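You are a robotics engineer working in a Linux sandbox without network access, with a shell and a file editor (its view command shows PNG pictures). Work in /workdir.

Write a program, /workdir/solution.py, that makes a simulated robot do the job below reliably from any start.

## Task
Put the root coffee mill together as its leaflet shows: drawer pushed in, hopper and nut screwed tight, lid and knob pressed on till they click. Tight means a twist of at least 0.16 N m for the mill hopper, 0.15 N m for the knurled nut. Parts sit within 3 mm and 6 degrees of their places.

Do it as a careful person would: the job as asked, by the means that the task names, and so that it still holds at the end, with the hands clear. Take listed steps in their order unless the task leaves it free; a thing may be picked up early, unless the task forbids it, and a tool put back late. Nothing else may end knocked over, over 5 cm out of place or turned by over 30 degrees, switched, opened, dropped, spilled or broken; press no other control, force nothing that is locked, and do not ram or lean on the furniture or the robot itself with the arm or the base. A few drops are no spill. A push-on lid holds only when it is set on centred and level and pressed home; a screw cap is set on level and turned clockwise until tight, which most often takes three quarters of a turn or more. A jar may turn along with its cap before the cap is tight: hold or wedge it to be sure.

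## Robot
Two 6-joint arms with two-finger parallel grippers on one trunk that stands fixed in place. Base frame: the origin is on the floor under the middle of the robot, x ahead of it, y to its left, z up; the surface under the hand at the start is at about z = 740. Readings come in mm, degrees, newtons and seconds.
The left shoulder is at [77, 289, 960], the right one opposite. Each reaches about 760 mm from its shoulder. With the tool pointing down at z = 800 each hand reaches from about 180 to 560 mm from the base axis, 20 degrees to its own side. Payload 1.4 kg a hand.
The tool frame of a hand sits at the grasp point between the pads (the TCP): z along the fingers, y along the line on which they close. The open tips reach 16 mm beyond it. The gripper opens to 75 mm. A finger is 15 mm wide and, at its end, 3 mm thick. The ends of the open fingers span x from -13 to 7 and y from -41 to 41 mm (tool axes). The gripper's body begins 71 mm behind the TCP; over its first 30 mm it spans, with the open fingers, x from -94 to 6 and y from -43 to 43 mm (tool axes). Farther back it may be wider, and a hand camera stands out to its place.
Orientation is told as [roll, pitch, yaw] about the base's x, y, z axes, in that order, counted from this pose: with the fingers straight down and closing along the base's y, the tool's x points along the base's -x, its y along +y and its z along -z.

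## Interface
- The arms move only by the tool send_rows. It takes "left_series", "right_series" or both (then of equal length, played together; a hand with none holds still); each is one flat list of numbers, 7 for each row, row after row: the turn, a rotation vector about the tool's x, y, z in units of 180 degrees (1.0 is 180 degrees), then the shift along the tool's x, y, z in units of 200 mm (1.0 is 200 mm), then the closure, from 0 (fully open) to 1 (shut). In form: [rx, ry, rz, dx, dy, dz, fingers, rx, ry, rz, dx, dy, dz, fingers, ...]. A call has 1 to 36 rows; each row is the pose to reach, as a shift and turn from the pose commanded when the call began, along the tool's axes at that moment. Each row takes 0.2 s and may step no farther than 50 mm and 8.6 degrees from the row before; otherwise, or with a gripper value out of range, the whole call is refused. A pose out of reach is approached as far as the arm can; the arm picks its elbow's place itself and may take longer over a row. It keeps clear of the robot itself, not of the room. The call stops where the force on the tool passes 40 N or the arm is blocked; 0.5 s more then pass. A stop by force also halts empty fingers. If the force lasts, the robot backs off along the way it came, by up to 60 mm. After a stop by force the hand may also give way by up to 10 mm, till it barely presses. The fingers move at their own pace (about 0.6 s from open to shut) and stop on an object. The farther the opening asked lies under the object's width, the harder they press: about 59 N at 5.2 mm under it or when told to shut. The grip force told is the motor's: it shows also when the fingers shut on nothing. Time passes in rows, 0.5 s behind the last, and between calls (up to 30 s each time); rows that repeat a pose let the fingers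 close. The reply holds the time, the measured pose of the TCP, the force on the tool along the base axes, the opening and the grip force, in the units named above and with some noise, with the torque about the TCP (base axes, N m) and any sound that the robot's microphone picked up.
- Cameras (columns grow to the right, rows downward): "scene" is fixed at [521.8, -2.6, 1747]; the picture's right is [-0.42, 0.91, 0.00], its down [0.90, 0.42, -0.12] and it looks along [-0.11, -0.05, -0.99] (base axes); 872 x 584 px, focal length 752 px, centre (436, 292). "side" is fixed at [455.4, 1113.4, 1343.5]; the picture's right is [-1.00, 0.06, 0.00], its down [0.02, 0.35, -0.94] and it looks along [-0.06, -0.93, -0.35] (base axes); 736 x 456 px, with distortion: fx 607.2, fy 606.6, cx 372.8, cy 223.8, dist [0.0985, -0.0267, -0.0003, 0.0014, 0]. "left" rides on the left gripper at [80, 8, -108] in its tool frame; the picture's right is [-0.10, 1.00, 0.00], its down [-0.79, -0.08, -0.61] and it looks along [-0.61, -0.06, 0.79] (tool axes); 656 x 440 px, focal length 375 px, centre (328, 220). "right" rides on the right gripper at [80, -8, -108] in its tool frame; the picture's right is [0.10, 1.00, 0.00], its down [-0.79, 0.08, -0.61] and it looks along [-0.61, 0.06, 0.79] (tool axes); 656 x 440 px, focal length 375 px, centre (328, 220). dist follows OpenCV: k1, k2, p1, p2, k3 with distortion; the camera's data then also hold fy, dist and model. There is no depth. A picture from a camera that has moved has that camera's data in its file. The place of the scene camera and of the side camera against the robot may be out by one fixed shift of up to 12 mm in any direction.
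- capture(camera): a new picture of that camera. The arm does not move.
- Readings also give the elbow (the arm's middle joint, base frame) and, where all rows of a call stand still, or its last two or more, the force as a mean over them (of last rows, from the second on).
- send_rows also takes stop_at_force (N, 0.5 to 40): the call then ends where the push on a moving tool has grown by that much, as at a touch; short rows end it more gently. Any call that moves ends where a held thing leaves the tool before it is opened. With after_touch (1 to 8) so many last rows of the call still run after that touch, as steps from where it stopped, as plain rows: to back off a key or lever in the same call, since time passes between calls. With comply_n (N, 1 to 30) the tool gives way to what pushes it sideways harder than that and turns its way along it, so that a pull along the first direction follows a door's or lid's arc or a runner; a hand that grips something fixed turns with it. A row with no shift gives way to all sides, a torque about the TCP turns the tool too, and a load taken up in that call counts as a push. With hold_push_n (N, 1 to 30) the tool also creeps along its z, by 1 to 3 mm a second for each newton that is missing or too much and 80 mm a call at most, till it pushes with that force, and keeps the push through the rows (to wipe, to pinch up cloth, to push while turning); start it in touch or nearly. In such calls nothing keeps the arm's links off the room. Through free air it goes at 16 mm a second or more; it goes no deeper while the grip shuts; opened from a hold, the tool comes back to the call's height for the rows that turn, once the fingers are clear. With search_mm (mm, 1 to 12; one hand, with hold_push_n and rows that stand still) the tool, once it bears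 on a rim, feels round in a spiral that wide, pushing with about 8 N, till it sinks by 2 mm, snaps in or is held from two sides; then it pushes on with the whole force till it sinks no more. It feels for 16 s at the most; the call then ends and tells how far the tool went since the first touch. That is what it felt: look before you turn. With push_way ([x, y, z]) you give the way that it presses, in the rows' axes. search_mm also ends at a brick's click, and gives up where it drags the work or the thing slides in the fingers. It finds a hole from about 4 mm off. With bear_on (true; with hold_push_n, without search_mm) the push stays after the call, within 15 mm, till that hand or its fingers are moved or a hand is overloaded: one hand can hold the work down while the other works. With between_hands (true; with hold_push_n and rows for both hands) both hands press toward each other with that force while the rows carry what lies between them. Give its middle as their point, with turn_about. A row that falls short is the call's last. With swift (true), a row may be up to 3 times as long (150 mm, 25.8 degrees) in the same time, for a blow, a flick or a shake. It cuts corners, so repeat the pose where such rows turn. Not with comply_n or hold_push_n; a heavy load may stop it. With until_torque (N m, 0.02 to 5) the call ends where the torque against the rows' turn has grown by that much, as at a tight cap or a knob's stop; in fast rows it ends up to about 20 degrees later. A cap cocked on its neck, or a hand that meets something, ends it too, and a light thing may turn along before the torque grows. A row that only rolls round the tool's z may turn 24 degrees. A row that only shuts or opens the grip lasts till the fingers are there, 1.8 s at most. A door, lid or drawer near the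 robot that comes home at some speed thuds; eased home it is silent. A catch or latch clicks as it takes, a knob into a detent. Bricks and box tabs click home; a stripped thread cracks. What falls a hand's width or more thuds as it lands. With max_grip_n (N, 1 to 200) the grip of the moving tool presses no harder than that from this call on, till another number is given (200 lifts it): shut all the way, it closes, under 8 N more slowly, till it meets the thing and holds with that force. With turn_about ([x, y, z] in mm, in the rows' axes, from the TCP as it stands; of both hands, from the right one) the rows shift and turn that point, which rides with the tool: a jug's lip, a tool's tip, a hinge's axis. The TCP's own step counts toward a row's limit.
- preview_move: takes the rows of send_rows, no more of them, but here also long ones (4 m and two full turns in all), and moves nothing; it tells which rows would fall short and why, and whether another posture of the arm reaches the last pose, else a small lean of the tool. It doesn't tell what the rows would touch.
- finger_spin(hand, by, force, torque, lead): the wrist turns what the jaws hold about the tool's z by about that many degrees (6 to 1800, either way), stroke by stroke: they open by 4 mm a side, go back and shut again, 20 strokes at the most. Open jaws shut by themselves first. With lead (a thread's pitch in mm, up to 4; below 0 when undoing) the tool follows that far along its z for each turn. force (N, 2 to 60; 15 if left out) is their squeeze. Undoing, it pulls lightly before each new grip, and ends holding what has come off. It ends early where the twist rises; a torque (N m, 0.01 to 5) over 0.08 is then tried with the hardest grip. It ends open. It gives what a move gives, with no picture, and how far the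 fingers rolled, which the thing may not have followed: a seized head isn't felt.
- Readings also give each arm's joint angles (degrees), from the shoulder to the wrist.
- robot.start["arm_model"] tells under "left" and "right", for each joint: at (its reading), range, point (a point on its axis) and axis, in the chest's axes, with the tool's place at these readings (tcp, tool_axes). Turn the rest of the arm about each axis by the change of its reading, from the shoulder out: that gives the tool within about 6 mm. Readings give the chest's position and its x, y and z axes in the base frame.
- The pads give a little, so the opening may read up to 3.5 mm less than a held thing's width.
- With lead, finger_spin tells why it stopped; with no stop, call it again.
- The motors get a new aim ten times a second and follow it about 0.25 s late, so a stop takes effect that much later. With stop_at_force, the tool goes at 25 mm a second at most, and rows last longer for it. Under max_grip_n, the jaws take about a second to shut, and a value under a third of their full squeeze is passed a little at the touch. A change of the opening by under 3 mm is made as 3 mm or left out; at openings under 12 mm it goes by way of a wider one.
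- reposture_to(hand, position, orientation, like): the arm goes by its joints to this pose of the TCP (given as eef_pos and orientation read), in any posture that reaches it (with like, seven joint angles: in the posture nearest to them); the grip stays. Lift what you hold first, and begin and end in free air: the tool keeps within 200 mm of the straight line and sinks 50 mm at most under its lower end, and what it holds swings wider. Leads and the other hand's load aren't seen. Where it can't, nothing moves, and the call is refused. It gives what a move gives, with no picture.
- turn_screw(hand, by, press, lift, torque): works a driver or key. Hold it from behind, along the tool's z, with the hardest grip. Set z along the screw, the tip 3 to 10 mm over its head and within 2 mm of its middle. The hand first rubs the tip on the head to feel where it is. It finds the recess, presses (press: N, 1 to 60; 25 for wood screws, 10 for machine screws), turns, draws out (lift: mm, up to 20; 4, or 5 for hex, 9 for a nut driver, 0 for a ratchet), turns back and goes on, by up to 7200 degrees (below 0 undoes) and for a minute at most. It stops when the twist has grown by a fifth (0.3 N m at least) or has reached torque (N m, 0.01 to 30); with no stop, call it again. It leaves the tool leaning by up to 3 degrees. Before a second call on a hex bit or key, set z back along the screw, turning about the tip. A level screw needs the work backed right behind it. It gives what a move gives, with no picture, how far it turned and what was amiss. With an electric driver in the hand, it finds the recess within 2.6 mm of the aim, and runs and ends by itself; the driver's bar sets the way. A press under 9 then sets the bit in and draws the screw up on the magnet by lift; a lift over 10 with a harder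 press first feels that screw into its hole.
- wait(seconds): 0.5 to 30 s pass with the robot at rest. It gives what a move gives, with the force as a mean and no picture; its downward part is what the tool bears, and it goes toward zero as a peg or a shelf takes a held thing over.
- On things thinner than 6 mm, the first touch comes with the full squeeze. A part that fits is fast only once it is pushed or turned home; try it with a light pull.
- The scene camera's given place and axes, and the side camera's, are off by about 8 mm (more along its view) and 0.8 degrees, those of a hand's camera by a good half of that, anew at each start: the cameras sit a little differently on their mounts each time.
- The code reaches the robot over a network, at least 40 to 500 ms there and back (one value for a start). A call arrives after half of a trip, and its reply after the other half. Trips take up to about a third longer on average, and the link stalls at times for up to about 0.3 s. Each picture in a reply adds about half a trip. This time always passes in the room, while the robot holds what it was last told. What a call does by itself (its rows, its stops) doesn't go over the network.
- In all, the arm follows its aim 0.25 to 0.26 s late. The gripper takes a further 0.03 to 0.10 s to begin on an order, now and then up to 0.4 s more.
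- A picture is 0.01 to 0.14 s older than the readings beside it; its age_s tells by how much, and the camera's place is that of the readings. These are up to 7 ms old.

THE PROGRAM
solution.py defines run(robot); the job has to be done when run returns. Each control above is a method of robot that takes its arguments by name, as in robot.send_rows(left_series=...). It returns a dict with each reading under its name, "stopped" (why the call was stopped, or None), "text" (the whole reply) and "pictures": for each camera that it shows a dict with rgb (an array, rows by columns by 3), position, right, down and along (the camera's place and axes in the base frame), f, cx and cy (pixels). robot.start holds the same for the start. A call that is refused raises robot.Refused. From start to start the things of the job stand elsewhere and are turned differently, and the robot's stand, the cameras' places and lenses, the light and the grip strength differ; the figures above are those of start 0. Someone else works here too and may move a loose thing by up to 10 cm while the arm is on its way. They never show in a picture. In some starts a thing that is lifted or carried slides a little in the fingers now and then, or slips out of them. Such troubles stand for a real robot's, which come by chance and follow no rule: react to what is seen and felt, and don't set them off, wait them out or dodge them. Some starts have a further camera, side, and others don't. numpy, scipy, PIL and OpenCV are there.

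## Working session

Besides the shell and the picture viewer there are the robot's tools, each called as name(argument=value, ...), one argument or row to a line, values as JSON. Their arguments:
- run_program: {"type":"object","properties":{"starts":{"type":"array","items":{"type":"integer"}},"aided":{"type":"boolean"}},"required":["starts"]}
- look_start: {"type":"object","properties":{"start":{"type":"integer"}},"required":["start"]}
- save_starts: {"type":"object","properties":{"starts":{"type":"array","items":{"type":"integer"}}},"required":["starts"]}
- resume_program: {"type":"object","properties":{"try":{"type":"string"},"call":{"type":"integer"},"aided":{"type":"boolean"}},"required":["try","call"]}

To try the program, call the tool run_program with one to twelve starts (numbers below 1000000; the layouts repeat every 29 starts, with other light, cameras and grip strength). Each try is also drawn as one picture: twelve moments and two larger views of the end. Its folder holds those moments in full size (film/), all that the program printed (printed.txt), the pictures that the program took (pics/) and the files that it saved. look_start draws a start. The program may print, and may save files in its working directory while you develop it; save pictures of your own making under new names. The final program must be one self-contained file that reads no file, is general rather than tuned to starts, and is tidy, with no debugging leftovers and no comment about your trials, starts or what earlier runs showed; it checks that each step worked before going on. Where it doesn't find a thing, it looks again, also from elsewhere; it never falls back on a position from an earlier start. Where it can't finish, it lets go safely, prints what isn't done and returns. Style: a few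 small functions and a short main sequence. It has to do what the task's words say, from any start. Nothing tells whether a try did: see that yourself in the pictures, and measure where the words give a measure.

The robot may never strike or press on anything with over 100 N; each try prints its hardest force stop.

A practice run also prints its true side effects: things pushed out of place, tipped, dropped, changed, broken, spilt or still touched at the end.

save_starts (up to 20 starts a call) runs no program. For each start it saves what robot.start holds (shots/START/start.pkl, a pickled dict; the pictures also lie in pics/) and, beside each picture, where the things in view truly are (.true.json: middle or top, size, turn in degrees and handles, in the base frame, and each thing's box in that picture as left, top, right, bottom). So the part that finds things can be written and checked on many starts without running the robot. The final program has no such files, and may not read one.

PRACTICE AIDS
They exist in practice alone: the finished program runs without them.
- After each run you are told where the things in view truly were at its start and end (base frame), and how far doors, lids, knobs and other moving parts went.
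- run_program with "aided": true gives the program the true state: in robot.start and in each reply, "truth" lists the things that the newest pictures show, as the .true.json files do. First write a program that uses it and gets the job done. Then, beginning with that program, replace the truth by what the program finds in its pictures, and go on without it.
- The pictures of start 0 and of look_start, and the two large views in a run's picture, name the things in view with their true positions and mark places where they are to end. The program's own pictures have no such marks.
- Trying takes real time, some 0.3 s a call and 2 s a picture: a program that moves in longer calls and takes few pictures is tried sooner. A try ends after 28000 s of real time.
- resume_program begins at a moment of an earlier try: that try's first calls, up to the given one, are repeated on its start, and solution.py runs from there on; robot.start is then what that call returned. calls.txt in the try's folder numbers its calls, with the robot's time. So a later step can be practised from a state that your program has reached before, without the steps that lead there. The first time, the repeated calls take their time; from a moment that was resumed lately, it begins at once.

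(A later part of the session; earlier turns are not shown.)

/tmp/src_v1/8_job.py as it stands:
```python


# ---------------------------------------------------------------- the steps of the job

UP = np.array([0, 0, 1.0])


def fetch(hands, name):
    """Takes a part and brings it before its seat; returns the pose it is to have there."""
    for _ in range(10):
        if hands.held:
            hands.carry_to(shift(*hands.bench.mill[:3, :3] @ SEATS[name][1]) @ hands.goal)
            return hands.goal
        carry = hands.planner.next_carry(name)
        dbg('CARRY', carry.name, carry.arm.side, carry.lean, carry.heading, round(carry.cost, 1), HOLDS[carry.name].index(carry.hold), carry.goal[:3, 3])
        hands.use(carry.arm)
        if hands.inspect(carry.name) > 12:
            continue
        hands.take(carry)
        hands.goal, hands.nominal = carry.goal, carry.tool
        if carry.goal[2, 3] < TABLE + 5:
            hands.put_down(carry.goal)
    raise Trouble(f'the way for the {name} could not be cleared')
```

```bash
cd /workdir; cat src/6_plan.py
```

```text
# ---------------------------------------------------------------- choosing grips and ways

# Leans of the hand as (pitch about its closing line, tilt of that line).
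LEANS = np.array([(pitch, 0) for pitch in np.arange(-30, 61, 7.5)])
FINE_LEANS = np.array([(pitch, tilt) for pitch in np.arange(-35, 63, 2.5) for tilt in (-12, 0, 12)])
TIPPINGS = np.array([spin('x', roll) @ spin('y', dip) for roll in range(-45, 46, 15) for dip in range(-95, 96, 5)])
CAPS, FIRST_STROKE = ('hopper', 'nut'), 45
DRAWER_GRIP_STOP = shift(29, 0, 1.8)    # this far from its home the fingers have to let the drawer go
ARRIVAL = {'spindle': 100, 'knob': 194}    # heights at which parts arrive over their homes, if not over the spindle
OVER_SPINDLE = 184
FINGERTIP = shift(-8, 0, 13)
IN_THE_WAY, DETOUR = 8.0, 2.5


@dataclass(frozen=True)
class Hold:
    """Where the fingertips take a part: height over its base, width there, place along its x, and headings."""
    tip: float
    width: float
    x: float = 0.0
    headings: tuple = (0,)
    fits: bool = True    # whether the part can be fitted with this hold, or only moved

    @property
    def opening(self):
        return min(self.width + 14, 75)

    def tools(self, leans):
        """TCP poses in the part's frame, for each lean toward each heading."""
        pitch, tilt = np.repeat(leans, len(self.headings), 0).T
        tip = self.tip + self.width / 2 * abs(np.sin(np.radians(tilt)))
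        corner = np.where(pitch < -10, -8.5, 6), 0, np.where(pitch < -10, 13.5, 16)
        ahead = np.where(pitch < -10, -3, 5 - pitch / 9)
        return (shift(self.x, 0, tip) @ spin('z', np.tile(self.headings, len(leans))) @ spin('x', tilt) @ shift(-ahead)
                @ spin('y', -pitch) @ DOWN @ inv(shift(*corner)))


HOLDS = {'drawer': [Hold(10, 58, 28.7, (0, 180)), Hold(25.5, 6, 28.7, (90, 270)), Hold(18, 4, -47, (90, 270), False),
                    Hold(16, 50, -33, (0, 180), False)],
         'spindle': [Hold(55, 12)], 'burr': [Hold(7, 38)], 'hopper': [Hold(22, 58), Hold(35, 58, fits=False)],
         'lid': [Hold(10.5, 26)], 'spacer': [Hold(1.5, 22)], 'nut': [Hold(3.5, 25)], 'knob': [Hold(11, 24)],
         'crank': [Hold(1, 20, 0, (0, 180)), Hold(9.5, 6, 65.5, (90, 270), False)]}
WAISTS = {'drawer': slice(4), 'spindle': slice(2, 3), 'crank': slice(4, 5)}    # solids to take when they lie


def grips(name, pose, leans):
    """Holds with their TCP poses in the part's frame. A part that lies is taken across its level axes."""
    if stands(pose):
        return [(hold, hold.tools(leans)) for hold in HOLDS[name]]
    found, waist = [], SHAPES[name][WAISTS.get(name, slice(None))]
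    for axis in (1, 2):
        frame = inv(pose) @ upright(*apply(pose, [middle_of(waist)])[0, :2], yaw=bearing(pose[:3, axis]) - 90)
        _, across, up = apply(inv(frame), corners_of(waist)).T
        if abs(pose[2, axis]) < 0.35 and np.ptp(corners_of(SHAPES[name])[:, axis]) < 62:
            headings = range(0, 360, 15 if name not in KEYED and tilt_of(pose) > 165 else 180)
            hold = Hold(max(up.mean() - 6, up.max() - 25, 1.5), np.ptp(across), 0, tuple(headings), name == 'spindle')
            found.append((hold, frame @ hold.tools(leans[leans[:, 1] == 0])))
    return found


def twins(name, step=15):
    """The turns that leave a standing part as it was."""
    return yaws(None if name in KEYED else 360, step)


@dataclass
class Carry:
    """A way to take a part and put it down: the TCP pose in the part's frame, and the part's goal."""
    cost: float = np.inf
    name: str = ''
    arm: Arm = None
    hold: Hold = None
    tool: np.ndarray = None
    goal: np.ndarray = None
    fits: bool = False    # whether the goal is on the mill


@dataclass
class Stroke:
    """A way to turn a cap: the TCP pose in the frame of its home where a stroke begins, and the angle."""
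    cost: float
    arm: Arm
    tool: np.ndarray
    angle: float


def cheapest(options):
    return min(options, key=lambda option: option.cost, default=Carry())


class Planner:
    """Rates grips and ways by the arms' reach and the room around the hand."""

    def __init__(self, bench, arms):
        self.bench, self.arms = bench, arms

    def nearest_arm(self, place):
        return min(self.arms, key=lambda arm: norm(place[:2] - SHOULDER[arm.side][:2]))

    def rate(self, arm, poses, gap, way, without):
        """Cost of TCP poses and of a straight way from them."""
        poses = np.array([shift(*share * np.array(way)) @ poses for share in np.linspace(0, 1, int(norm(way) / 45) + 2)])
        q = arm.joints_for(poses)
        reach, q = room_to_limits(q).min(0), q[0]
        cost = ((q[..., 4] / 70) ** 2 + (q[..., 5] / 110) ** 2 + 4 * np.maximum(1 - reach / 24, 0) ** 2
                + np.maximum(80 - q[..., 2], 0) / 40 + np.where(reach < 3, np.inf, 0))
        for thing, room in self.bench.room(poses[:, reach >= 3], hand_points(gap, arm.mount), without).items():
            room = room.min(0)
            cramped = 2 * np.maximum(1 - room / 8, 0) ** 2
            if thing in self.bench.loose and thing != 'spindle':
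                cost[reach >= 3] += np.where(room < 0, IN_THE_WAY, cramped)
            else:
                cramped *= (room < 0) | (thing not in self.bench.fitted)
                cost[reach >= 3] += np.where(room < -6, np.inf, cramped + 1.5 * np.maximum(-2 - room, 0) ** 2)
        return cost

    def rate_held(self, name, arm, hold, poses, way=(0, 0, 3)):
        """Cost of holding a part with the TCP at these poses; a steep hand sees and works best."""
        pitch, tilt = np.degrees(np.arcsin(np.clip([-poses[..., 2, 0], poses[..., 2, 1]], -1, 1)))
        return self.rate(arm, poses, hold.opening, way, [name]) + (pitch / 35) ** 2 + (pitch < -1) + (tilt / 24) ** 2

    def seats(self, name):
        """Poses in which a part can be fitted, and the way to where it arrives."""
        home = self.bench.home(name)
        if name == 'drawer':
            return (home @ DRAWER_GRIP_STOP)[None], 60 * home[:3, 0]
        way = (ARRIVAL.get(name, OVER_SPINDLE) + TABLE - home[2, 3]) * UP
        return home @ (yaws(360, 90) if name == 'crank' else twins(name)), way

    def rate_seating(self, name, arm, hold, tools):
        """For each grip, the cost of its best seat and that seat. A cap is turned at once."""
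        seats, way = self.seats(name)
        cost = self.rate_held(name, arm, hold, seats @ tools[:, None], way)
        cost = np.mean([np.roll(cost, turn, 1) for turn in range(FIRST_STROKE // 15 + 1 if name in CAPS else 1)], 0)
        return cost.min(1), seats[cost.argmin(1)]

    def seatings(self, name):
        """For each arm and hold that can fit a standing part: the TCP poses in its frame, and their costs."""
        options = [(arm, hold, hold.tools(LEANS)) for arm in self.arms for hold in HOLDS[name] if hold.fits]
        return [(*option, self.rate_seating(name, *option)[0]) for option in options]

    def after_detour(self, name):
        """About what fitting a part costs if it is first set down at a handy place."""
        return min(cost.min() for *_, cost in self.seatings(name)) + 2 * DETOUR

    def takings(self, name, leans, step=15):
        """For each arm and hold, the TCP poses in the part's frame that can take it, and their costs."""
        pose = self.bench.loose[name]
        turns = twins(name, step) if stands(pose) else np.eye(4)[None]
        way = (22 if name == 'spindle' and stands(pose) else 3) * UP
        for hold, tools in grips(name, pose, leans):
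            for arm in self.arms:
                cost = np.vstack([self.rate_held(name, arm, hold, pose @ turns @ some[:, None], way)
                                  for some in np.array_split(tools, len(tools) // 20 + 1)])
                cost += 15 * abs((pose @ tools)[:, 2, 1:2])
                order = np.argsort(cost.min(1))[:np.isfinite(cost.min(1)).sum()]
                if len(order):
                    yield arm, hold, (turns[cost.argmin(1)] @ tools)[order], cost.min(1)[order]

    def direct(self, name):
        """The best carry from the table to the seat."""
        best = Carry()
        for arm, hold, tools, taking in self.takings(name, LEANS):
            if hold.fits:
                seating, seats = self.rate_seating(name, arm, hold, tools)
                k = np.argmin(taking + seating)
                best = cheapest([best, Carry(taking[k] + seating[k], name, arm, hold, tools[k], seats[k], True)])
        return best

    def free_spots(self, name, keep_free):
        """Bare places on the table for a part, the handiest first."""
        bench, shape = self.bench, SHAPES[name]
        size = norm(corners_of(shape) - middle_of(shape), axis=1).max()
        spots, bare = bench.bare_spots()
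        around = spots[:, None] + circle(size, 5, count=8)[:, :3]
        room = np.min([distance.min(1) for _, distance in bench.distances(around, [name])], 0)
        free = norm(spots[:, None, :2] - keep_free[:, :2], axis=2).min(1, initial=1e3)
        spots = spots[(bare > size + 8) & (room > 16) & (free > size + 15)]
        reach = np.min([norm(spots[:, :2] - SHOULDER[arm.side][:2], axis=1) for arm in self.arms], 0)
        order = np.argsort(abs(reach - 380) + 0.5 * norm(spots - bench.loose[name][:3, 3], axis=1))
        return spots[order[::len(order) // 50 + 1]]

    def rate_later(self, name, poses, seatings):
        """Cost of the way to the seat from where a part would stand, turned in each of the yaws."""
        costs = [self.rate_held(name, arm, hold, poses @ tools[cost < 30, None], 3 * UP) + cost[cost < 30, None]
                 for arm, hold, tools, cost in seatings]
        return np.vstack(costs).min(0 if name in KEYED else None, initial=30)

    def rate_lying(self, poses):
        """A guess of the work that is left with a part put down like this: it is best taken leaning toward its foot."""
        hands = shift_by(poses[..., :3, 3]) @ spin('z', bearing(poses[..., :2, 2])) @ spin('y', 30) @ DOWN
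        reach = np.max([room_to_limits(arm.joints_for(hands)) for arm in self.arms], 0)
        return np.where(stands(poses), 0, 8 + np.clip(6 - reach / 5, 0, 10)) + tilt_of(poses) / 5

    def tipped(self, name, tools):
        """For each grip, the turns in which the hand can put a part down: as it lies, and most nearly upright."""
        pose = self.bench.loose[name]
        if stands(pose):
            return np.tile(np.eye(4), (len(tools), 1, 1, 1))
        level = spin('z', 90 - bearing((pose @ tools)[:, :2, 1])) @ pose
        turns = TIPPINGS @ level[:, None]
        pitch = np.degrees(np.arctan2(-(turns @ tools[:, None])[..., 2, 0], -(turns @ tools[:, None])[..., 2, 2]))
        roll = np.degrees(np.arcsin(abs(TIPPINGS[:, 2, 1])))
        best = [(tilt_of(turns) + roll / 2 + 999 * ((pitch < low) | (pitch > high))).argmin(1)
                for low, high in ((-36, 60), (-26, 46), (-16, 36))] * (name != 'spindle')
        return np.stack([level] + [turns[np.arange(len(tools)), k] for k in best], 1)

    def aside(self, name, keep_free):
        """The best carry to a bare spot, counting the later way from there to the seat."""
        shape, lies, best = SHAPES[name], not stands(self.bench.loose[name]), Carry()
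        takings = [(arm, hold, tools[keep], cost[keep], self.tipped(name, tools[keep]))
                   for arm, hold, tools, cost in self.takings(name, FINE_LEANS, 4)
                   for keep in [slice(None, None, len(tools) // 16 + 1) if lies else slice(12)]]
        seatings = [] if lies else self.seatings(name)
        for count, spot in enumerate(self.free_spots(name, keep_free) if takings else ()):
            later = 0 if lies else self.rate_later(name, resting(shape, spot, yaws()), seatings)
            for arm, hold, tools, taking, turns in takings:
                goals = resting(shape, spot, yaws() @ turns[:, :, None])
                cost = (taking[:, None, None] + self.rate_held(name, arm, hold, goals @ tools[:, None, None])
                        + DETOUR + later + lies * self.rate_lying(goals))
                k = np.unravel_index(cost.argmin(), cost.shape)
                best = cheapest([best, Carry(cost[k], name, arm, hold, tools[k[0]], goals[k])])
            if count > 10 and best.cost < count:
                break
        return best

    def blockers(self, carry):
        """The loose parts in the way of a carry, and the points near the table that it needs free."""
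        bench, hand = self.bench, hand_points(carry.hold.opening, carry.arm.mount)
        way = self.seats(carry.name)[1] if carry.fits else 3 * UP
        poses = np.array([bench.loose[carry.name], carry.goal, shift(*way / 2) @ carry.goal, shift(*way) @ carry.goal])
        room, points = bench.room(poses @ carry.tool, hand), np.vstack(apply(poses @ carry.tool, hand[0]))
        return {thing for thing in bench.loose if room[thing].min() < 0}, points[points[:, 2] < TABLE + 60]

    def next_carry(self, name):
        """What to move next so that a part gets to its seat: the part itself, or what is in its way."""
        bench, carry, waiting = self.bench, self.direct(name), [name]
        keep_free = apply(bench.mill, [(x, y, 12) for x in range(55, 170, 10) for y in range(-30, 31, 10)])
        keep_free = keep_free if name == 'drawer' else keep_free[:0]
        in_front = {thing for thing, room in bench.distances(keep_free) if thing in bench.loose and (room < 8).any()}
        if carry.cost > self.after_detour(name) and not (name == 'spindle' and stands(bench.loose[name])):
            carry = cheapest([carry, self.aside(name, keep_free)])
        while carry.cost < np.inf:
            blockers, points = self.blockers(carry)
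            blockers = (blockers | (in_front if carry.fits else set())) - {'spindle', *waiting}
            if not blockers:
                return carry
            waiting.append(min(blockers))
            keep_free = np.vstack([keep_free, points])
            carry = self.aside(waiting[-1], keep_free)
        raise Trouble(f'there is no way to take the {waiting[-1]}')

    def regrip(self, name):
        """The best way to take hold of a part again that sits on the mill."""
        pose = self.bench.fitted[name]
        goals, hold = upright(*pose[:3, 3], yaw_of(pose)) @ twins(name), HOLDS[name][0]
        tools, options = hold.tools(LEANS), []
        for arm in self.arms:
            cost = self.rate_held(name, arm, hold, goals @ tools[:, None], 25 * UP)
            tool, goal = np.unravel_index(cost.argmin(), cost.shape)
            options.append(Carry(cost.min(), name, arm, hold, tools[tool], goals[goal], True))
        if cheapest(options).cost == np.inf:
            raise Trouble(f'there is no way to take the {name} again')
        return cheapest(options)

    def drawer_push(self):
        """The arm and the TCP pose with which open fingertips touch the shut drawer beside its knob."""
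        mill = self.bench.mill
        pitch, turn = (grid.ravel() for grid in np.meshgrid(range(30, 61, 5), (0, -15, 15)))
        tools = mill @ upright(50.5, 0, 30, 180 + turn) @ spin('y', -pitch) @ DOWN @ inv(FINGERTIP)
        cost = np.array([self.rate(arm, tools, 30, 32 * mill[:3, 0], ['drawer']) + abs(turn) / 5 for arm in self.arms])
        if cost.min() == np.inf:
            raise Trouble('there is no way to push the drawer')
        arm, tool = np.unravel_index(cost.argmin(), cost.shape)
        return self.arms[arm], tools[tool]

    def rate_turning(self, name):
        """TCP poses in the frame of a cap's home by lean and heading, and their cost for each arm."""
        hold = HOLDS[name][0]
        tools = yaws() @ hold.tools(LEANS[LEANS[:, 0] >= 0])[:, None]
        poses = self.bench.home(name) @ tools
        return tools, np.array([self.rate_held(name, arm, hold, poses, 20 * UP) for arm in self.arms])

    def widest_stroke(self, tools, cost):
        steps = np.arange(2, 9)
        along = np.array([np.roll(cost, step, -1) for step in range(steps[-1] + 1)])
        total = np.array([(along[:step + 1].mean(0) + along[:step + 1].max(0)) / 2 + 30 / step for step in steps])
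        step, arm, lean, heading = np.unravel_index(total.argmin(), total.shape)
        return Stroke(total.min(), self.arms[arm], tools[lean, heading], 15 * steps[step])

    def stroke(self, name):
        stroke = self.widest_stroke(*self.rate_turning(name))
        if stroke.cost == np.inf:
            raise Trouble(f'there is no way to turn the {name}')
        return stroke

    def crank_stop(self):
        """A stroke for the nut, and a pose in which the other hand's shut fingers stand in the crank's way."""
        bench, (tools, turning) = self.bench, self.rate_turning('nut')
        place, turn, pitch = (grid.ravel() for grid in np.meshgrid(range(0, 360, 12), (-25, 0, 25), (60, 72, 84)))
        places = upright(*bench.fitted['crank'][:3, 3], yaw_of(bench.fitted['crank']) + place)
        stops = [places @ upright(60, aside, 13, 180 + turn) @ spin('y', -pitch) @ DOWN for aside in (10, -20)]
        costs = np.array([self.rate(arm, stops[0], 0, 30 * UP, ['crank']) + abs(turn) / 15 for arm in self.arms])
        costs[:, abs(wrap(place + 9)) < 30] = np.inf
        points = apply(bench.home('nut') @ tools, hand_points(HOLDS['nut'][0].opening, self.arms[0].mount)[0])
        best = Stroke(np.inf, None, None, 0), None
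        for other, stop in np.argwhere(costs < 7):
            local = np.vstack([apply(inv(poses[stop]), points.reshape(-1, 3)) for poses in stops])
            room = np.min([solid.distance(local) for solid in SHUT_HAND], 0).reshape(2, *points.shape[:3]).min((0, 3))
            cost = turning + costs[other, stop] + np.where(room < 12, np.inf, 4 * np.maximum(1 - room / 30, 0))
            cost[other] = np.inf
            best = min(best, (self.widest_stroke(tools, cost), stops[0][stop]), key=lambda option: option[0].cost)
        if best[1] is None:
            raise Trouble('there is no way to hold the crank')
        return best

    def handy_crank_direction(self):
        """The direction of the crank, from the leaflet's, in which the knob is best pressed on."""
        bench, crank, costs = self.bench, self.bench.fitted['crank'], {}
        for angle in range(-180, 180, 15):
            bench.fitted['crank'] = bench.about_axis(angle) @ bench.mill @ HOMES['crank']
            costs[angle] = min(self.direct('knob').cost, self.after_detour('knob')) + abs(angle) / 150
        bench.fitted['crank'] = crank
        return min(costs, key=costs.get)

    def route(self, arm, goal, load):
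        """Joint path up, across and down to a pose, as low as leaves room; load are the held part's points."""
        points, needed = hand_points(arm.gap, arm.mount)
        hand = np.vstack([points, load]), np.r_[needed, np.ones(len(load))]
        ends, best = (arm.pose, goal), (-np.inf, None)
        for level in max(end[2, 3] for end in ends) + np.arange(0, 281, 20):
            up, down = (arm.raised(end, np.linspace(0, level - end[2, 3], 6)) for end in ends)
            path = np.vstack([up[1:-1], np.linspace(up[-1], down[-1], 30), down[-2::-1]])
            poses = arm.pose_at(np.vstack([arm.q, path]))
            room = np.min([*self.bench.room(poses, hand).values(), apply(poses, hand[0])[..., 2].min(1) - TABLE - 30], 0)
            gone = np.r_[0, np.cumsum(step_sizes(poses) @ (1, 2))]
            wanted = np.minimum(np.minimum(room[0] + 0.12 * gone, room[-1] + 0.12 * (gone[-1] - gone)), 18)
            best = max(best, ((room - wanted).min(), path), key=first)
            if best[0] > -2:
                break
        return best[1]

    def viewpoint(self, arm, target, distance, without=(), side=0):
        """The steepest pose from which the hand camera has a free view of a point, turned by about side."""
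        heading = bearing(target - SHOULDER[arm.side])
        turn, pitch, far = (grid.ravel() for grid in np.meshgrid(range(-60, 61, 15), range(-20, 60, 5), (1, 1.3, 1.6)))
        poses = spin('z', heading + turn) @ spin('y', -pitch) @ DOWN
        aimed = apply(poses @ arm.mount, far[:, None, None] * distance * np.array([0, -0.2, 1]))[:, 0]
        poses = shift_by(target - aimed) @ poses
        room = np.min(list(self.bench.room(poses, hand_points(arm.gap, arm.mount)).values()), 0)
        q = arm.joints_for(poses)
        good = (room > 22) & (room_to_limits(q) > 5) & (poses[:, 2, 3] > TABLE + 70)
        cost = abs(pitch) / 30 + abs(turn - side) / 30 + 2 * far + np.maximum(50 - q[:, 2], 0) / 15
        around = target + circle(15, 0, count=8)[:, :3]
        covered = [hidden(around, eye, self.bench.things(without).values()).mean()
                   for eye in (poses[good] @ arm.mount)[:, :3, 3]]
        if not covered:
            raise Trouble(f'the {arm.side} hand cannot look there')
        return poses[good][np.argmin(cost[good] + 8 * np.array(covered))]
```

```bash
cd /workdir; cat src/7_hands.py
```

```text
# ---------------------------------------------------------------- looking, taking and carrying

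PARK = {'left': np.array([75.0, -10, 95, 80, 0, 0]), 'right': np.array([-75.0, -10, 95, 80, 0, 0])}
FIXED = spread(0.05, 0.05, 0.05, 0.05, 0.05, 0.05)
FIRM_GRIP, SLID_GRIP = spread(1, 0.5, 1, 0.4, 1.3, 0.4), spread(3, 0.7, 3, 1, 5, 1.5)
ON_MILL = {'drawer': spread(4, 0.5, 0.5, 0.1, 0.1, 0.5), 'crank': spread(0.4, 0.4, 2, 1, 3, 3),
           'spindle': spread(0.5, 0.5, 3, 1, 1, 3), 'knob': spread(2, 2, 3, 1, 1, 0.01)}


def merit(found):
    return (found.support - 0.3) * found.count


def centre(name, pose):
    return apply(pose, [middle_of(SHAPES[name])])[0]


class Hands:
    """Both arms at the bench; one works while the other is parked."""

    def __init__(self, robot):
        self.robot, self.arms = robot, [Arm(robot, side) for side in SHOULDER]
        for arm in self.arms:
            arm.calibrate_camera()
            arm.follow([arm.raised(arm.pose, [1070 - arm.pose[2, 3]])[0], PARK[arm.side]], speed=40)
        self.arm, self.clicked = self.arms[0], set()
        self.held = self.carry = self.gripped = self.in_hand = self.origin = None
        overview = self.overview()
        self.bench = Bench(overview, find_mill([overview] + [View(robot.start['pictures'][side]) for side in SHOULDER]))
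        self.planner = Planner(self.bench, self.arms)
        self.bench.survey(overview, list(SHAPES))
        for arm in self.arms:
            self.align(arm)

    def travel(self, goal):
        load = apply(self.in_hand, corners_of(SHAPES[self.held])) if self.held else np.zeros((0, 3))
        self.arm.follow(self.planner.route(self.arm, goal, load))

    def park(self):
        if abs(self.arm.q - PARK[self.arm.side]).max() > 8:
            self.travel(self.arm.pose_at(PARK[self.arm.side]))

    def use(self, arm):
        if arm is not self.arm and self.arm is not self.bench.guard:
            self.park()
        self.arm = arm

    def withdraw(self):
        """Parks the working arm, then the one that stands guard."""
        if self.bench.guard:
            self.use(self.bench.guard)
            self.bench.guard = None
        self.park()
        for arm in self.arms:
            if arm.closure > 0.9:
                arm.set_gap(40)

    def overview(self):
        return View(self.robot.capture(camera='scene')['pictures']['scene'])

    def survey(self):
        """Finds the standing parts anew with the scene camera."""
        bench = self.bench
        self.withdraw()
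        bench.overview = self.overview()
        standing = {name: pose for name, pose in bench.loose.items() if stands(pose) and name not in bench.doubtful}
        bench.doubtful.update(bench.loose)
        bench.survey(bench.overview, standing)
        for name, before in standing.items():
            bench.stayed(name, before)

    def look_at(self, target, distance, without=(), side=0):
        """A view of a point with the hand camera; the mill, where it shows, corrects the arm's errors."""
        self.travel(self.planner.viewpoint(self.arm, target, distance, without, side))
        view = self.arm.look()
        self.see_mill(view, unsure=without)
        return view

    def align(self, arm):
        """Lets an arm learn its errors from two views of the mill."""
        bench, seen = self.bench, 0
        self.use(arm)
        for distance, side in ((300, 0), (200, 0), (300, 30), (200, -30), (250, 60)):
            self.travel(self.planner.viewpoint(arm, bench.mill[:3, 3] + 60 * UP, distance, ['mill'], side))
            view = arm.look()
            for _, guess in search(view, MILL_FROM_ABOVE, bench.mill[:2, 3], 90, yaws(180))[:1]:
                seen += self.see_mill(view, guess @ spin('z', -90 * round(yaw_of(inv(bench.mill) @ guess) / 90)))
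            if seen == 2:
                return
        raise Trouble(f'the {arm.side} camera does not see the mill')

    def in_view(self, without):
        """What may hide things from the camera."""
        held = [(SHAPES[self.held], self.arm.pose @ self.in_hand)] if self.held else []
        return held + list(self.bench.things([*without, 'trunk', 'leaflet']).values())

    def see_mill(self, view, guess=None, unsure=()):
        """Corrects the arm's errors by the mill and those of its parts whose place is sure."""
        bench, turning = self.bench, ['knob'] if self.held == 'knob' else ['crank', 'knob']
        sure = [name for name in bench.fitted if name not in (*unsure, *turning)]
        others = self.in_view(['mill', *sure])
        return self.arm.observe(view, bench.assembly(sure), bench.mill, FIXED, others, guess) is not None

    def see_fitted(self, name, view=None):
        """Measures a part on the mill; tells whether it is seen there. The crank may have swung a little."""
        arm, bench = self.arm, self.bench
        if view is None:
            view = arm.look()
            self.see_mill(view, unsure=[name])
        shape, pose, others = SHAPES[name], bench.fitted[name], self.in_view([name])
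        if name == 'crank':
            level = upright(*pose[:3, 3], yaw_of(pose))
            turned = [level @ spin('z', turn) @ spin('y', dip) for turn in range(-12, 13, 3) for dip in (-7, 0, 7)]
            pose = max(turned, key=lambda option: confirmed(view, shape, option, others))
        pose = arm.observe(view, shape, pose, ON_MILL.get(name, spread(0.6, 0.6, 3, 1, 1, 0.01)), others)
        if pose is not None:
            bench.fitted[name] = pose
        return pose is not None

    def see_crank(self):
        """Finds with the scene camera how far the crank is turned from the leaflet's direction."""
        bench, riders = self.bench, [name for name in ('crank', 'knob') if name in self.bench.fitted]
        self.withdraw()
        view, axis = self.overview(), shift_by(bench.home('crank')[:3, 3])
        mill = bench.assembly([name for name in bench.fitted if name not in riders])
        view.pose = bench.mill @ inv(fit(view, mill, bench.mill, spread(2, 2, 1, 0.3, 0.3, 1.5)).pose) @ view.pose
        shape = [Placed(SHAPES[name], inv(HOMES['crank']) @ HOMES[name]) for name in riders]
        others = self.in_view(riders)
        guesses, colours = axis @ yaws(360, 2), view.colours()
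        bar = view.pixels(apply(guesses, [(x, y, 7) for x in range(30, 60, 2) for y in (-3, 0, 3)]))
        iron = view.sample(colours['iron'] + colours['dark'], bar).mean(1)
        scores = iron * [confirmed(view, shape, pose, others) for pose in guesses]
        found = max((fit(view, shape, pose, spread(1, 1, 1, 0.5, 2, 2), others)
                     for pose in guesses[np.argsort(-scores)[:3]]), key=merit)
        if found.support < 0.2:
            raise Trouble('the crank is not seen')
        for name in riders:
            bench.fitted[name] = axis @ spin('z', yaw_of(found.pose)) if name == 'crank' else bench.home(name)
        return wrap(yaw_of(found.pose) - yaw_of(bench.mill @ HOMES['crank']))

    def see_part(self, name, view, radius=0):
        """Measures where a loose part is, seeking it first within the radius; tells whether it is there."""
        bench = self.bench
        shape, pose, colours = SHAPES[name], bench.loose[name], SHAPES[name]
        in_block = name == 'spindle' and stands(pose)
        if in_block:
            shape, pose, colours = BLOCK + [Placed(shape, shift(z=2))], bench.block, SPINDLE_IN_BLOCK
        others = self.in_view([name, 'block'] if in_block else [name])
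        if radius:
            turns = yaws(PERIOD.get(name) if stands(pose) else 360) @ pose
            found = search(view, colours, apply(pose, [middle_of(colours)])[0], radius, turns)
            if not found or found[0][0] < 0.3:
                return False
            more = range(-45, 45, 15) if in_block else (0, 180) if len(turns) > 1 else ()
            guesses = resting(colours, apply(found[0][1], [middle_of(colours)])[0],
                              np.array([pose] + [spin('z', turn) @ found[0][1] for turn in more]))
            pose = max((fit(view, shape, guess, on_table(name, guess, 4, 6), others) for guess in guesses), key=merit).pose
        elif len(edges_in_view(view, shape, pose, others)) < 40:
            return True
        pose = self.arm.observe(view, shape, pose, on_table(name, pose, 3, 3), others)
        if pose is not None:
            bench.put(name, pose)
        return pose is not None

    def inspect(self, name):
        """Looks at a loose part from near; tells whether it is about where it was thought to be."""
        bench, before = self.bench, self.bench.loose[name]
        seen = self.see_part(name, self.look_at(centre(name, before) * (1, 1, 0) + (TABLE + 12) * UP, 190, [name]), 40)
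        if not seen:
            self.survey()
            if bench.stayed(name, before):
                bench.doubtful.add(name)
        return seen and bench.stayed(name, before)

    def examine(self, name, guess):
        """Tells from two sides how a doubtful part lies near a guess; True if it is there."""
        bench, shape, place = self.bench, SHAPES[name], centre(name, guess)
        bench.loose[name], options = guess, None
        self.use(self.planner.nearest_arm(place))
        for side in (-30, 30):
            view = self.look_at(place, 190, [name], side)
            if options is None:
                found = bench.sightings(view, name, place, 40)
                if not found:
                    return False
                place = centre(name, found[0])
                guesses = [likeness(view, shape, pose, 10) for pose in resting(shape, place, stances(name))]
                options = [(0, pose, 0) for _, pose in sorted(guesses, key=first, reverse=True)[:24]]
            others, tried, options = self.in_view([name]), options, []
            for score, pose, _ in tried:
                found = fit(view, shape, pose, tumbling(name, pose, 3, 9 if side < 0 else 3), others)
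                level = centre(name, resting(shape, place, found.pose))[2]
                pose = resting(shape, view.on_level(view.pixels(centre(name, found.pose)[None]), level)[0], found.pose)
                options.append((score + merit(found) * (1.15 if stands(pose) else 1), pose, found.support))
            options = sorted(options, key=first, reverse=True)[:10]
        _, pose, support = options[0]
        if support > 0.36:
            bench.put(name, upright(*pose[:3, 3], yaw_of(bench.block)) if name == 'spindle' and stands(pose) else pose)
        return support > 0.36

    def sweep(self, name):
        """Where a doubtful part may be: in the scene picture, at its last place, or as the hand cameras see the table."""
        bench, last = self.bench, self.bench.loose.get(name)
        self.withdraw()
        bench.overview = self.overview()
        if last is not None:
            yield from bench.sightings(bench.overview, name, last[:2, 3], 130)
            yield last
        yield from bench.sightings(bench.overview, name, bench.mill[:2, 3], 440)
        for place in apply(bench.mill, circle(170, 0, count=6)[:, :3]):
            self.use(self.planner.nearest_arm(place))
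            yield from bench.sightings(self.look_at(place, 300), name, place, 150)

    def seek(self, name):
        """Looks for a part on the table; tells whether it is found."""
        if not any(self.examine(name, guess) for guess in self.sweep(name)):
            self.bench.loose.pop(name, None)
        return name in self.bench.loose

    def clear_doubts(self, needed):
        """Seeks the parts that have fallen or were moved, and the needed one if it has not been seen."""
        bench = self.bench
        for name in sorted(bench.doubtful & {needed, *bench.loose}):
            self.seek(name)
        if needed in bench.doubtful:
            raise Trouble(f'the {needed} was not found')

    def fit_held(self, view, in_hand, slack):
        """Fits the held part; slack is how it may have moved, in tool axes."""
        follow = to_vector(inv(in_hand) @ np.array([from_vector(step) for step in np.eye(6)]) @ in_hand).T
        follow[5] *= self.held in KEYED
        doubt = follow @ slack @ follow.T + FIXED
        return fit(view, SHAPES[self.held], self.arm.pose @ in_hand, doubt, self.in_view([])[1:])

    def see_held(self, view):
        """Measures how the part sits in the fingers, where it may have slid or tipped."""
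        found, slid = (self.fit_held(view, self.gripped, slack) for slack in (FIRM_GRIP, SLID_GRIP))
        if max(found.support, slid.support) < 0.45:
            drops = np.arange(3, min(corners_of(SHAPES[self.held])[:, 2].max() - self.carry.hold.tip, 45), 6)
            guesses = [shift(z=10) @ spin('y', tip) @ shift(z=-10) @ self.gripped @ shift(z=-drop)
                       for drop in drops for tip in (-10, 0, 10)]
            slid = max([slid] + [self.fit_held(view, guess, SLID_GRIP) for guess in guesses], key=lambda f: f.support)
        if slid.support > max(found.support + max(0.06, 0.8 / np.sqrt(slid.count + 1)), 0.36):
            found, self.gripped = slid, inv(self.arm.pose) @ slid.pose
        if found.support < 0.27:
            raise Trouble(f'the {self.held} has shifted in the fingers')
        self.in_hand = inv(self.arm.pose) @ found.pose

    def grip(self, name, hold, force=200):
        self.arm.set_gap(0, max_grip_n=force)
        if abs(self.arm.gap - hold.width + 1.5) > 4:
            raise Trouble(f'the fingers missed the {name}')

    def hold(self, carry, pose):
        """Shuts the fingers on a part that is at this pose."""
        self.in_hand = self.gripped = inv(self.arm.pose) @ pose
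        self.grip(carry.name, carry.hold)
        self.held, self.carry = carry.name, carry

    def take(self, carry):
        """Picks a part up from the table; tells whether it was still there."""
        arm, bench, name = self.arm, self.bench, carry.name
        arm.set_gap(carry.hold.opening)
        tool = bench.loose[name] @ carry.tool
        above = np.clip(apply(bench.loose[name], corners_of(SHAPES[name]))[:, 2].max() - tool[2, 3] + 23, 20, 30)
        self.travel(shift(z=above) @ tool)
        for approach in (arm.move, lambda goal: arm.settle(goal, (1.5, 1.5, 1.5))):
            view = arm.look()
            self.see_mill(view)
            if not self.see_part(name, view):
                arm.lift(30)
                return False
            approach(bench.loose[name] @ carry.tool)
        bench.doubtful.add(name)
        self.hold(carry, bench.loose[name])
        self.origin = bench.loose.pop(name)
        bench.doubtful.remove(name)
        for _ in range(3):
            missing = self.origin[2, 3] + 25 - (arm.pose @ self.in_hand)[2, 3]
            if missing > 7:
                arm.lift(missing)
                if carry.fits:
                    self.see_held(arm.look())
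        return True

    def carry_to(self, goal):
        self.travel(goal @ inv(self.in_hand))

    def locate(self):
        """Measures the held part against the mill and gives its pose in the mill's frame."""
        view = self.arm.look()
        self.see_mill(view)
        self.see_held(view)
        return inv(self.bench.mill) @ self.arm.pose @ self.in_hand

    def line_up(self, goal, within):
        """Brings the held part to a pose at the mill, by sight."""
        for _ in range(6):
            self.locate()
            if self.arm.is_at(goal, within, self.in_hand):
                break
            self.arm.move(goal, self.in_hand)

    def release(self):
        """Opens the fingers and tells where the part was left."""
        pose = self.arm.pose @ self.in_hand
        self.arm.relax()
        self.arm.set_gap(self.carry.hold.opening)
        self.held = None
        return pose

    def put_down(self, goal):
        """Leaves the held part on the table; if it was not upright, it has to be sought again."""
        name, arm, bench = self.held, self.arm, self.bench
        self.carry_to(shift(z=20) @ goal)
        with suppress(Trouble):
            arm.follow(arm.raised(goal @ inv(self.in_hand), np.linspace(16, -2, 5), 0), speed=8, free=False)
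        bench.put(name, self.release())
        if tilt_of(goal) > 1 or not stands(self.origin):
            bench.doubtful.add(name)
        arm.lift(25)

    def recover(self):
        """Puts back what is still held, withdraws and looks anew."""
        arm, bench, name = self.arm, self.bench, self.held
        pose = arm.pose @ self.in_hand if name else None
        if name and arm.gap > 2:
            local = inv(bench.mill) @ pose
            if name == 'drawer' and local[0, 3] < 105 and abs(local[1, 3]) < 20 and local[2, 3] < 30:
                arm.move(shift(*(108 - local[0, 3]) * bench.mill[:3, 0]) @ arm.pose)
            arm.lift(max(ARRIVAL.get(name, OVER_SPINDLE) - local[2, 3], 5) if norm(local[:2, 3]) < 80 else 25)
            goals = self.origin @ twins(name if stands(self.origin) else 'drawer')
            cost = self.planner.rate_held(name, arm, self.carry.hold, goals @ inv(self.in_hand))
            self.put_down(goals[cost.argmin()])
        else:
            self.held = None
            arm.set_gap(max(min(arm.gap + 14, 75), 75 * (1 - arm.closure)))
            arm.lift(30)
        if name:
            bench.loose.setdefault(name, resting(SHAPES[name], centre(name, pose), pose))
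            bench.doubtful.add(name)
        self.survey()
```

```bash
cd /workdir; cat src/8_job.py
```

```text
# ---------------------------------------------------------------- the steps of the job

# Heights over the table at which a part can catch on its way down, and last the one at which it rests.
LEDGES = {'spindle': (80, 64.2), 'burr': (88, 82), 'hopper': (86.5,), 'lid': (167.7, 163, 154.9, 148.8, 126.5),
          'spacer': (167.7, 159.6, 153.5, 142.7), 'crank': (167.7, 159.6, 152.8), 'nut': (167,), 'knob': (178.5, 164.5)}
# Where to try next when it has caught: along and across the line of sight, and turned.
SEEKING = [(0, 0, 0), (0, 0, 0), (1, 0, 5), (-1, 0, -5), (0, 1, 0), (0, -1, 0), (2, 0, 10), (-2, 0, -10),
           (1, 1, 5), (-1, -1, -5), (1, -1, 0), (-1, 1, 0)]
SPINDLE_TOP = [Round('steel', (80, 89.3), (6, 6), 't')] + SHAPES['spindle'][3:]
SNUG, TIGHT = 0.2, 0.42    # N m; the second is a reading, of which up to 0.2 is the wrist's own friction
SQUEEZE = {'hopper': 20, 'nut': 40}


def at_height(pose, height):
    return shift(z=TABLE + height - pose[2, 3]) @ pose


def fetch(hands, name):
    """Takes a part and brings it before its seat, having set aside what is in the way."""
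    for _ in range(12):
        hands.clear_doubts(name)
        carry = hands.planner.next_carry(name)
        hands.use(carry.arm)
        if hands.inspect(carry.name) and hands.take(carry):
            if carry.fits:
                return hands.carry_to(shift_by(hands.planner.seats(name)[1]) @ carry.goal)
            hands.put_down(carry.goal)
    raise Trouble(f'the way for the {name} could not be cleared')


def sink(hands, aim, ledges):
    """Lowers the held part past ledge after ledge, leaning on it where it catches. Gives its height in the end."""
    for ledge in ledges:
        passed = ledge + 4 if ledge == ledges[-1] else ledge - 2.5
        height = (hands.arm.pose @ hands.in_hand)[2, 3] - TABLE
        if height > passed or ledge == ledges[-1]:
            hands.arm.move(at_height(aim, ledge - 5), hands.in_hand, speed=2.5, free=False)
            height = hands.locate()[2, 3]
        if height > passed:
            hands.arm.lean(-6 * UP, hands.in_hand)
            height = hands.locate()[2, 3]
        if height > passed:
            break
    return height


def lower(hands, name):
    """Lets the held part down onto its seat; where it catches, lifts it and tries a little aside."""
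    arm, ledges, beyond = hands.arm, np.array(LEDGES[name]), 0.0

    def goal():
        return upright(*hands.bench.home(name)[:3, 3], yaw_of(hands.carry.goal))

    if name == 'knob':
        hands.see_fitted('crank')
    height = hands.locate()[2, 3]
    for level in (OVER_SPINDLE - 3, ledges[0] + 12):
        if height > level + 2 and level > ledges[0] + 10:
            hands.line_up(at_height(goal(), level), (2.5, 5, 2))
    for along, across, turn in SEEKING:
        ledges = ledges[min((ledges > height + 2.5).sum(), len(ledges) - 1):]
        outside = ledges[0] == LEDGES[name][0]
        sight = goal()[:3, 3] - (arm.pose @ arm.mount)[:3, 3]
        step, turn = (1.7, 0) if outside else (0.9, turn * (name == 'crank'))
        aside = apply(spin('z', bearing(sight)), [(step * along - beyond, step * across, 0)])[0]
        aim = shift_by(aside) @ goal() @ spin('z', turn)
        hands.line_up(at_height(aim, ledges[0] + 7), (0.9, 4, 1.2))
        height = sink(hands, aim, ledges)
        if height < min(ledges[-1] + 4, ledges[-2:].mean() if len(ledges) > 1 else np.inf):
            return
        if abs(height - LEDGES[name][0]) < 2.5:
            beyond = np.clip(0.7 * (height - ledges[0]) * norm(sight[:2]) / max(-sight[2], 50), -1.5, 1.5)
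        arm.move(at_height(aim, ARRIVAL[name] if name == 'knob' else height + 7), hands.in_hand, speed=4)
        if name == 'knob':
            hands.see_fitted('crank')
            height = ARRIVAL[name]
    raise Trouble(f'the {name} does not go on')


def leave(hands, name):
    """Lets a part go on the mill and lifts the hand off it."""
    if hands.held:
        pose = hands.bench.fitted[name] = hands.release()
        if name != 'drawer':
            pose[:2, 3] = hands.bench.home(name)[:2, 3]
    hands.arm.lift(35)


def check(hands, name):
    """Looks whether a part is home, from up to three places. A click counts unless the pictures gainsay it."""
    bench, home, seen = hands.bench, hands.bench.home(name), False
    target = home[:3, 3] + corners_of(SHAPES[name])[:, 2].max() * UP + (name == 'drawer') * 33 * home[:3, 0]
    for side in (None, 0, 40):
        if hands.see_fitted(name, None if side is None else hands.look_at(target, 160, [name], side)):
            seen, pose = True, bench.fitted[name]
            miss = abs(pose[2, 3] - home[2, 3]) - 1.5 if name in hands.clicked else norm(pose[:3, 3] - home[:3, 3])
            if miss < (2 if side is None else 2.5) and tilt_of(pose) < (12 if name == 'crank' else 5):
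                if name != 'crank':
                    bench.fitted[name] = upright(*home[:3, 3], yaw_of(home if name == 'drawer' else pose))
                return
    if not seen and name in hands.clicked:
        return
    if not seen and hands.seek(name):
        del bench.fitted[name]
    hands.clicked.discard(name)
    raise Trouble(f'the {name} is not home')


def reach(hands, name, tool, hold):
    """Brings the open hand around a part on the mill; tool is the TCP pose from its base, in the room's axes."""
    arm, fitted = hands.arm, hands.bench.fitted
    arm.set_gap(hold.opening)
    hands.travel(shift_by(fitted[name][:3, 3] + 25 * UP) @ tool)
    hands.see_fitted(name)
    arm.move(shift_by(fitted[name][:3, 3]) @ tool)
    hands.see_fitted(name)
    arm.settle(shift_by(fitted[name][:3, 3]) @ tool, (2, 2.5, 2))


def bring(hands, name):
    """Has a part in hand on its seat: fetches it, or takes hold again where an earlier go left it."""
    bench = hands.bench
    if name in bench.fitted:
        carry = hands.planner.regrip(name)
        hands.use(carry.arm)
        reach(hands, name, spin('z', yaw_of(carry.goal)) @ carry.tool, carry.hold)
        hands.hold(carry, upright(*bench.fitted[name][:3, 3], yaw_of(carry.goal)))
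        del bench.fitted[name]
    else:
        fetch(hands, name)
    lower(hands, name)


def set_on(hands, name):
    bring(hands, name)
    leave(hands, name)
    check(hands, name)


def read_square(hands, name):
    """Finds how the spindle's square is turned, from three sides."""
    pose, scores = hands.bench.fitted[name], 0
    hands.use(hands.planner.nearest_arm(pose[:3, 3]))
    options = pose @ yaws(90, 5)
    for side in (-45, 0, 45):
        view = hands.look_at(pose[:3, 3] + 93 * UP, 130, [name], side)
        fits = [fit(view, SPINDLE_TOP, option, spread(0.7, 0.7, 0.7, 0.05, 0.05, 1)) for option in options]
        scores += np.array([(found.support - 0.2) * found.count for found in fits])
    hands.bench.fitted[name] = options[np.argmax(2 * scores + np.roll(scores, 1) + np.roll(scores, -1))]


def set_crank(hands, name):
    if name not in hands.bench.fitted:
        read_square(hands, 'spindle')
    set_on(hands, name)


def press(hands, name):
    """Presses the held part down and eases off, harder each time; gives up where it yields without a click."""
    arm, clicks = hands.arm, hands.arm.clicks
    arm.relax()
    rest, place, newton, eased = arm.command, arm.pose @ hands.in_hand, arm.preload(-UP, hands.in_hand), 0
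    for force in (4, 8, 14, 20, 25, 30, 35, 40, 45):
        forces, eased = np.interp(range(1, 29), (0, 17, 19, 28), (eased, force, force, min(force, 8))), min(force, 8)
        if arm.play(rest + np.outer(forces, newton)):
            return
        if arm.clicks > clicks or norm(difference(arm.pose @ hands.in_hand, place)[:3]) > 11:
            break
    arm.play(np.linspace(arm.command, rest, 5)[1:])


def press_on(hands, name):
    """Sets a part on and presses it till it clicks."""
    if name not in hands.clicked:
        clicks = sum(arm.clicks for arm in hands.arms)
        bring(hands, name)
        if sum(arm.clicks for arm in hands.arms) == clicks:
            press(hands, name)
        if sum(arm.clicks for arm in hands.arms) == clicks:
            raise Trouble(f'the {name} does not click')
        hands.clicked.add(name)
        leave(hands, name)
    if name == 'knob':
        hands.see_crank()
    check(hands, name)


def enter(hands, goal):
    """Brings the drawer's back end into the mill; where it strikes the front, aims a little to the other side."""
    mill, aside = hands.bench.mill, np.zeros(3)
    goal = inv(mill) @ goal
    for _ in range(10):
        hands.line_up(mill @ shift_by(aside + (52, 0, 0)) @ goal, (1.2, 1.5, 0.8))
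        hands.arm.move(mill @ shift_by(aside + (36, 0, 0)) @ goal, hands.in_hand, speed=3, free=False)
        miss = (hands.locate() - goal)[:3, 3]
        if miss[0] < 41:
            return
        aside -= np.clip(miss / 2, -1.2, 1.2) * (0, 1, 1)
    raise Trouble('the drawer does not go in')


def slide_in(hands, name):
    """Slides the drawer in as far as the grip allows, then pushes it home with the fingertips."""
    bench, home, out = hands.bench, hands.bench.home(name), hands.bench.mill[:3, 0]
    if name not in bench.fitted:
        fetch(hands, name)
        enter(hands, hands.carry.goal)
        hands.arm.move(shift(z=-1.5) @ hands.carry.goal, hands.in_hand, speed=5, free=False)
        hands.locate()
        leave(hands, name)
    arm, tool = hands.planner.drawer_push()
    hands.use(arm)
    arm.set_gap(30)
    hands.travel(shift_by(((bench.fitted[name] - home)[:3, 3] @ out + 14) * out) @ tool)
    hands.see_mill(arm.look(), unsure=[name])
    arm.move(shift_by(-2 * out) @ tool, speed=4, free=False)
    rest = arm.command
    arm.play(np.linspace(rest, rest + arm.preload(-7 * out, FINGERTIP), 7)[1:])
    arm.play(np.linspace(arm.command, rest, 5)[1:])
    arm.move(shift_by(25 * out) @ tool)
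    bench.fitted[name] = home
    hands.travel(hands.planner.viewpoint(arm, apply(bench.mill, [(52, 0, 35)])[0], 170, [name]))
    check(hands, name)


def turning(hands, angle, step):
    """Commands that turn the hand about the spindle, bearing lightly down."""
    arm = hands.arm
    turns = hands.bench.about_axis(np.linspace(0, angle, int(abs(angle) / step) + 2)[1:])
    path = arm.joints_for(turns @ arm.pose)
    return path + sag(path) + arm.preload(-4 * UP)


def twist(hands, angle):
    """Turns what the fingers hold; tells whether its resistance ended the stroke."""
    aims = turning(hands, angle, 5)
    return bool(hands.arm.play([*aims, aims[-1] - hands.arm.preload(-4 * UP)], until_torque=SNUG))


def pull_tight(hands, angle):
    """Turns on in small steps; tells whether the twist got high enough."""
    arm = hands.arm
    for aim in turning(hands, angle, 3):
        if arm.play([aim]) or arm.twist > TIGHT:
            break
    tight = arm.twist > TIGHT
    arm.relax()
    return tight


def tighten(hands, name, stroke):
    """Screws a cap down stroke by stroke, and pulls it tight once it resists."""
    arm, hold, bench, home, snug = stroke.arm, HOLDS[name][0], hands.bench, hands.bench.home(name), False
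    hands.use(arm)
    reach(hands, name, spin('z', yaw_of(home)) @ stroke.tool, hold)
    for _ in range(int(3600 / stroke.angle)):
        hands.grip(name, hold, SQUEEZE[name])
        above = bench.fitted[name][2, 3] - home[2, 3]
        tight = snug and pull_tight(hands, -min(stroke.angle, 60))
        snug = not snug and twist(hands, -stroke.angle) and above < 2.5
        arm.set_gap(hold.opening)
        if tight and above < 1.8:
            return leave(hands, name)
        grip = shift(z=above) @ home @ stroke.tool
        arm.move(grip, speed=30)
        if not hands.see_fitted(name):
            raise Trouble(f'the {name} is not seen')
        arm.settle(grip, (2.5, 3, 3))
    raise Trouble(f'the {name} does not screw down')


def start_thread(hands, name):
    """Sets a cap on and gives it its first part of a turn."""
    if name not in hands.bench.fitted:
        bring(hands, name)
        twist(hands, -FIRST_STROKE)
        leave(hands, name)


def screw_hopper(hands, name):
    start_thread(hands, name)
    tighten(hands, name, hands.planner.stroke(name))
    check(hands, name)


def screw_nut(hands, name):
    """The spindle turns along with the nut, so the other hand stops the crank meanwhile."""
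    start_thread(hands, name)
    hands.see_crank()
    stroke, stop = hands.planner.crank_stop()
    guard = next(arm for arm in hands.arms if arm is not stroke.arm)
    hands.use(guard)
    guard.set_gap(0)
    hands.travel(shift(z=30) @ stop)
    hands.see_mill(guard.look(), unsure=[name])
    guard.move(stop)
    hands.see_mill(guard.look(), unsure=[name])
    guard.settle(stop, (3, 3, 3))
    hands.bench.guard = guard
    tighten(hands, name, stroke)
    check(hands, name)
    hands.withdraw()


def turn_crank(hands, direction):
    """Turns the crank by the tight nut to a direction, counted from the leaflet's."""
    hold = HOLDS['nut'][0]
    for _ in range(10):
        angle = wrap(direction - hands.see_crank())
        if abs(angle) < 3:
            return
        stroke = hands.planner.stroke('nut')
        angle = np.clip(angle, -stroke.angle, stroke.angle)
        hands.use(stroke.arm)
        reach(hands, 'nut', spin('z', yaw_of(hands.bench.mill) - (stroke.angle + angle) / 2) @ stroke.tool, hold)
        hands.grip('nut', hold, SQUEEZE['nut'])
        twist(hands, angle)
        hands.arm.set_gap(hold.opening)
        leave(hands, 'nut')
    raise Trouble('the crank does not turn to its place')


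def press_knob(hands, name):
    if name not in hands.bench.fitted:
        hands.clear_doubts(name)
        turn_crank(hands, hands.planner.handy_crank_direction())
    press_on(hands, name)


def aim_crank(hands, name):
    turn_crank(hands, 0)


STEPS = [(slide_in, 'drawer'), (set_on, 'spindle'), (set_on, 'burr'), (screw_hopper, 'hopper'), (press_on, 'lid'),
         (set_on, 'spacer'), (set_crank, 'crank'), (screw_nut, 'nut'), (press_knob, 'knob'), (aim_crank, 'crank')]


def attempt(hands, step, name):
    """Does a step; after a trouble it recovers and tries again. Tells whether the step is done."""
    for count in range(14):
        try:
            if count:
                hands.recover()
            step(hands, name)
            return True
        except (Trouble, hands.robot.Refused) as trouble:
            print(f'Trouble with the {name}: {trouble}')
    return False


def let_go(hands, _):
    if hands.held:
        hands.recover()
    hands.withdraw()


def run(robot):
    try:
        hands = Hands(robot)
    except Trouble as trouble:
        print('Nothing is done:', trouble)
        return
    left = list(STEPS)
    while left and attempt(hands, *left[0]):
        del left[0]
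    attempt(hands, let_go, 'hands')
    print('Not done: ' + ', '.join(dict.fromkeys(name for _, name in left)) if left else 'The mill is put together.')
```

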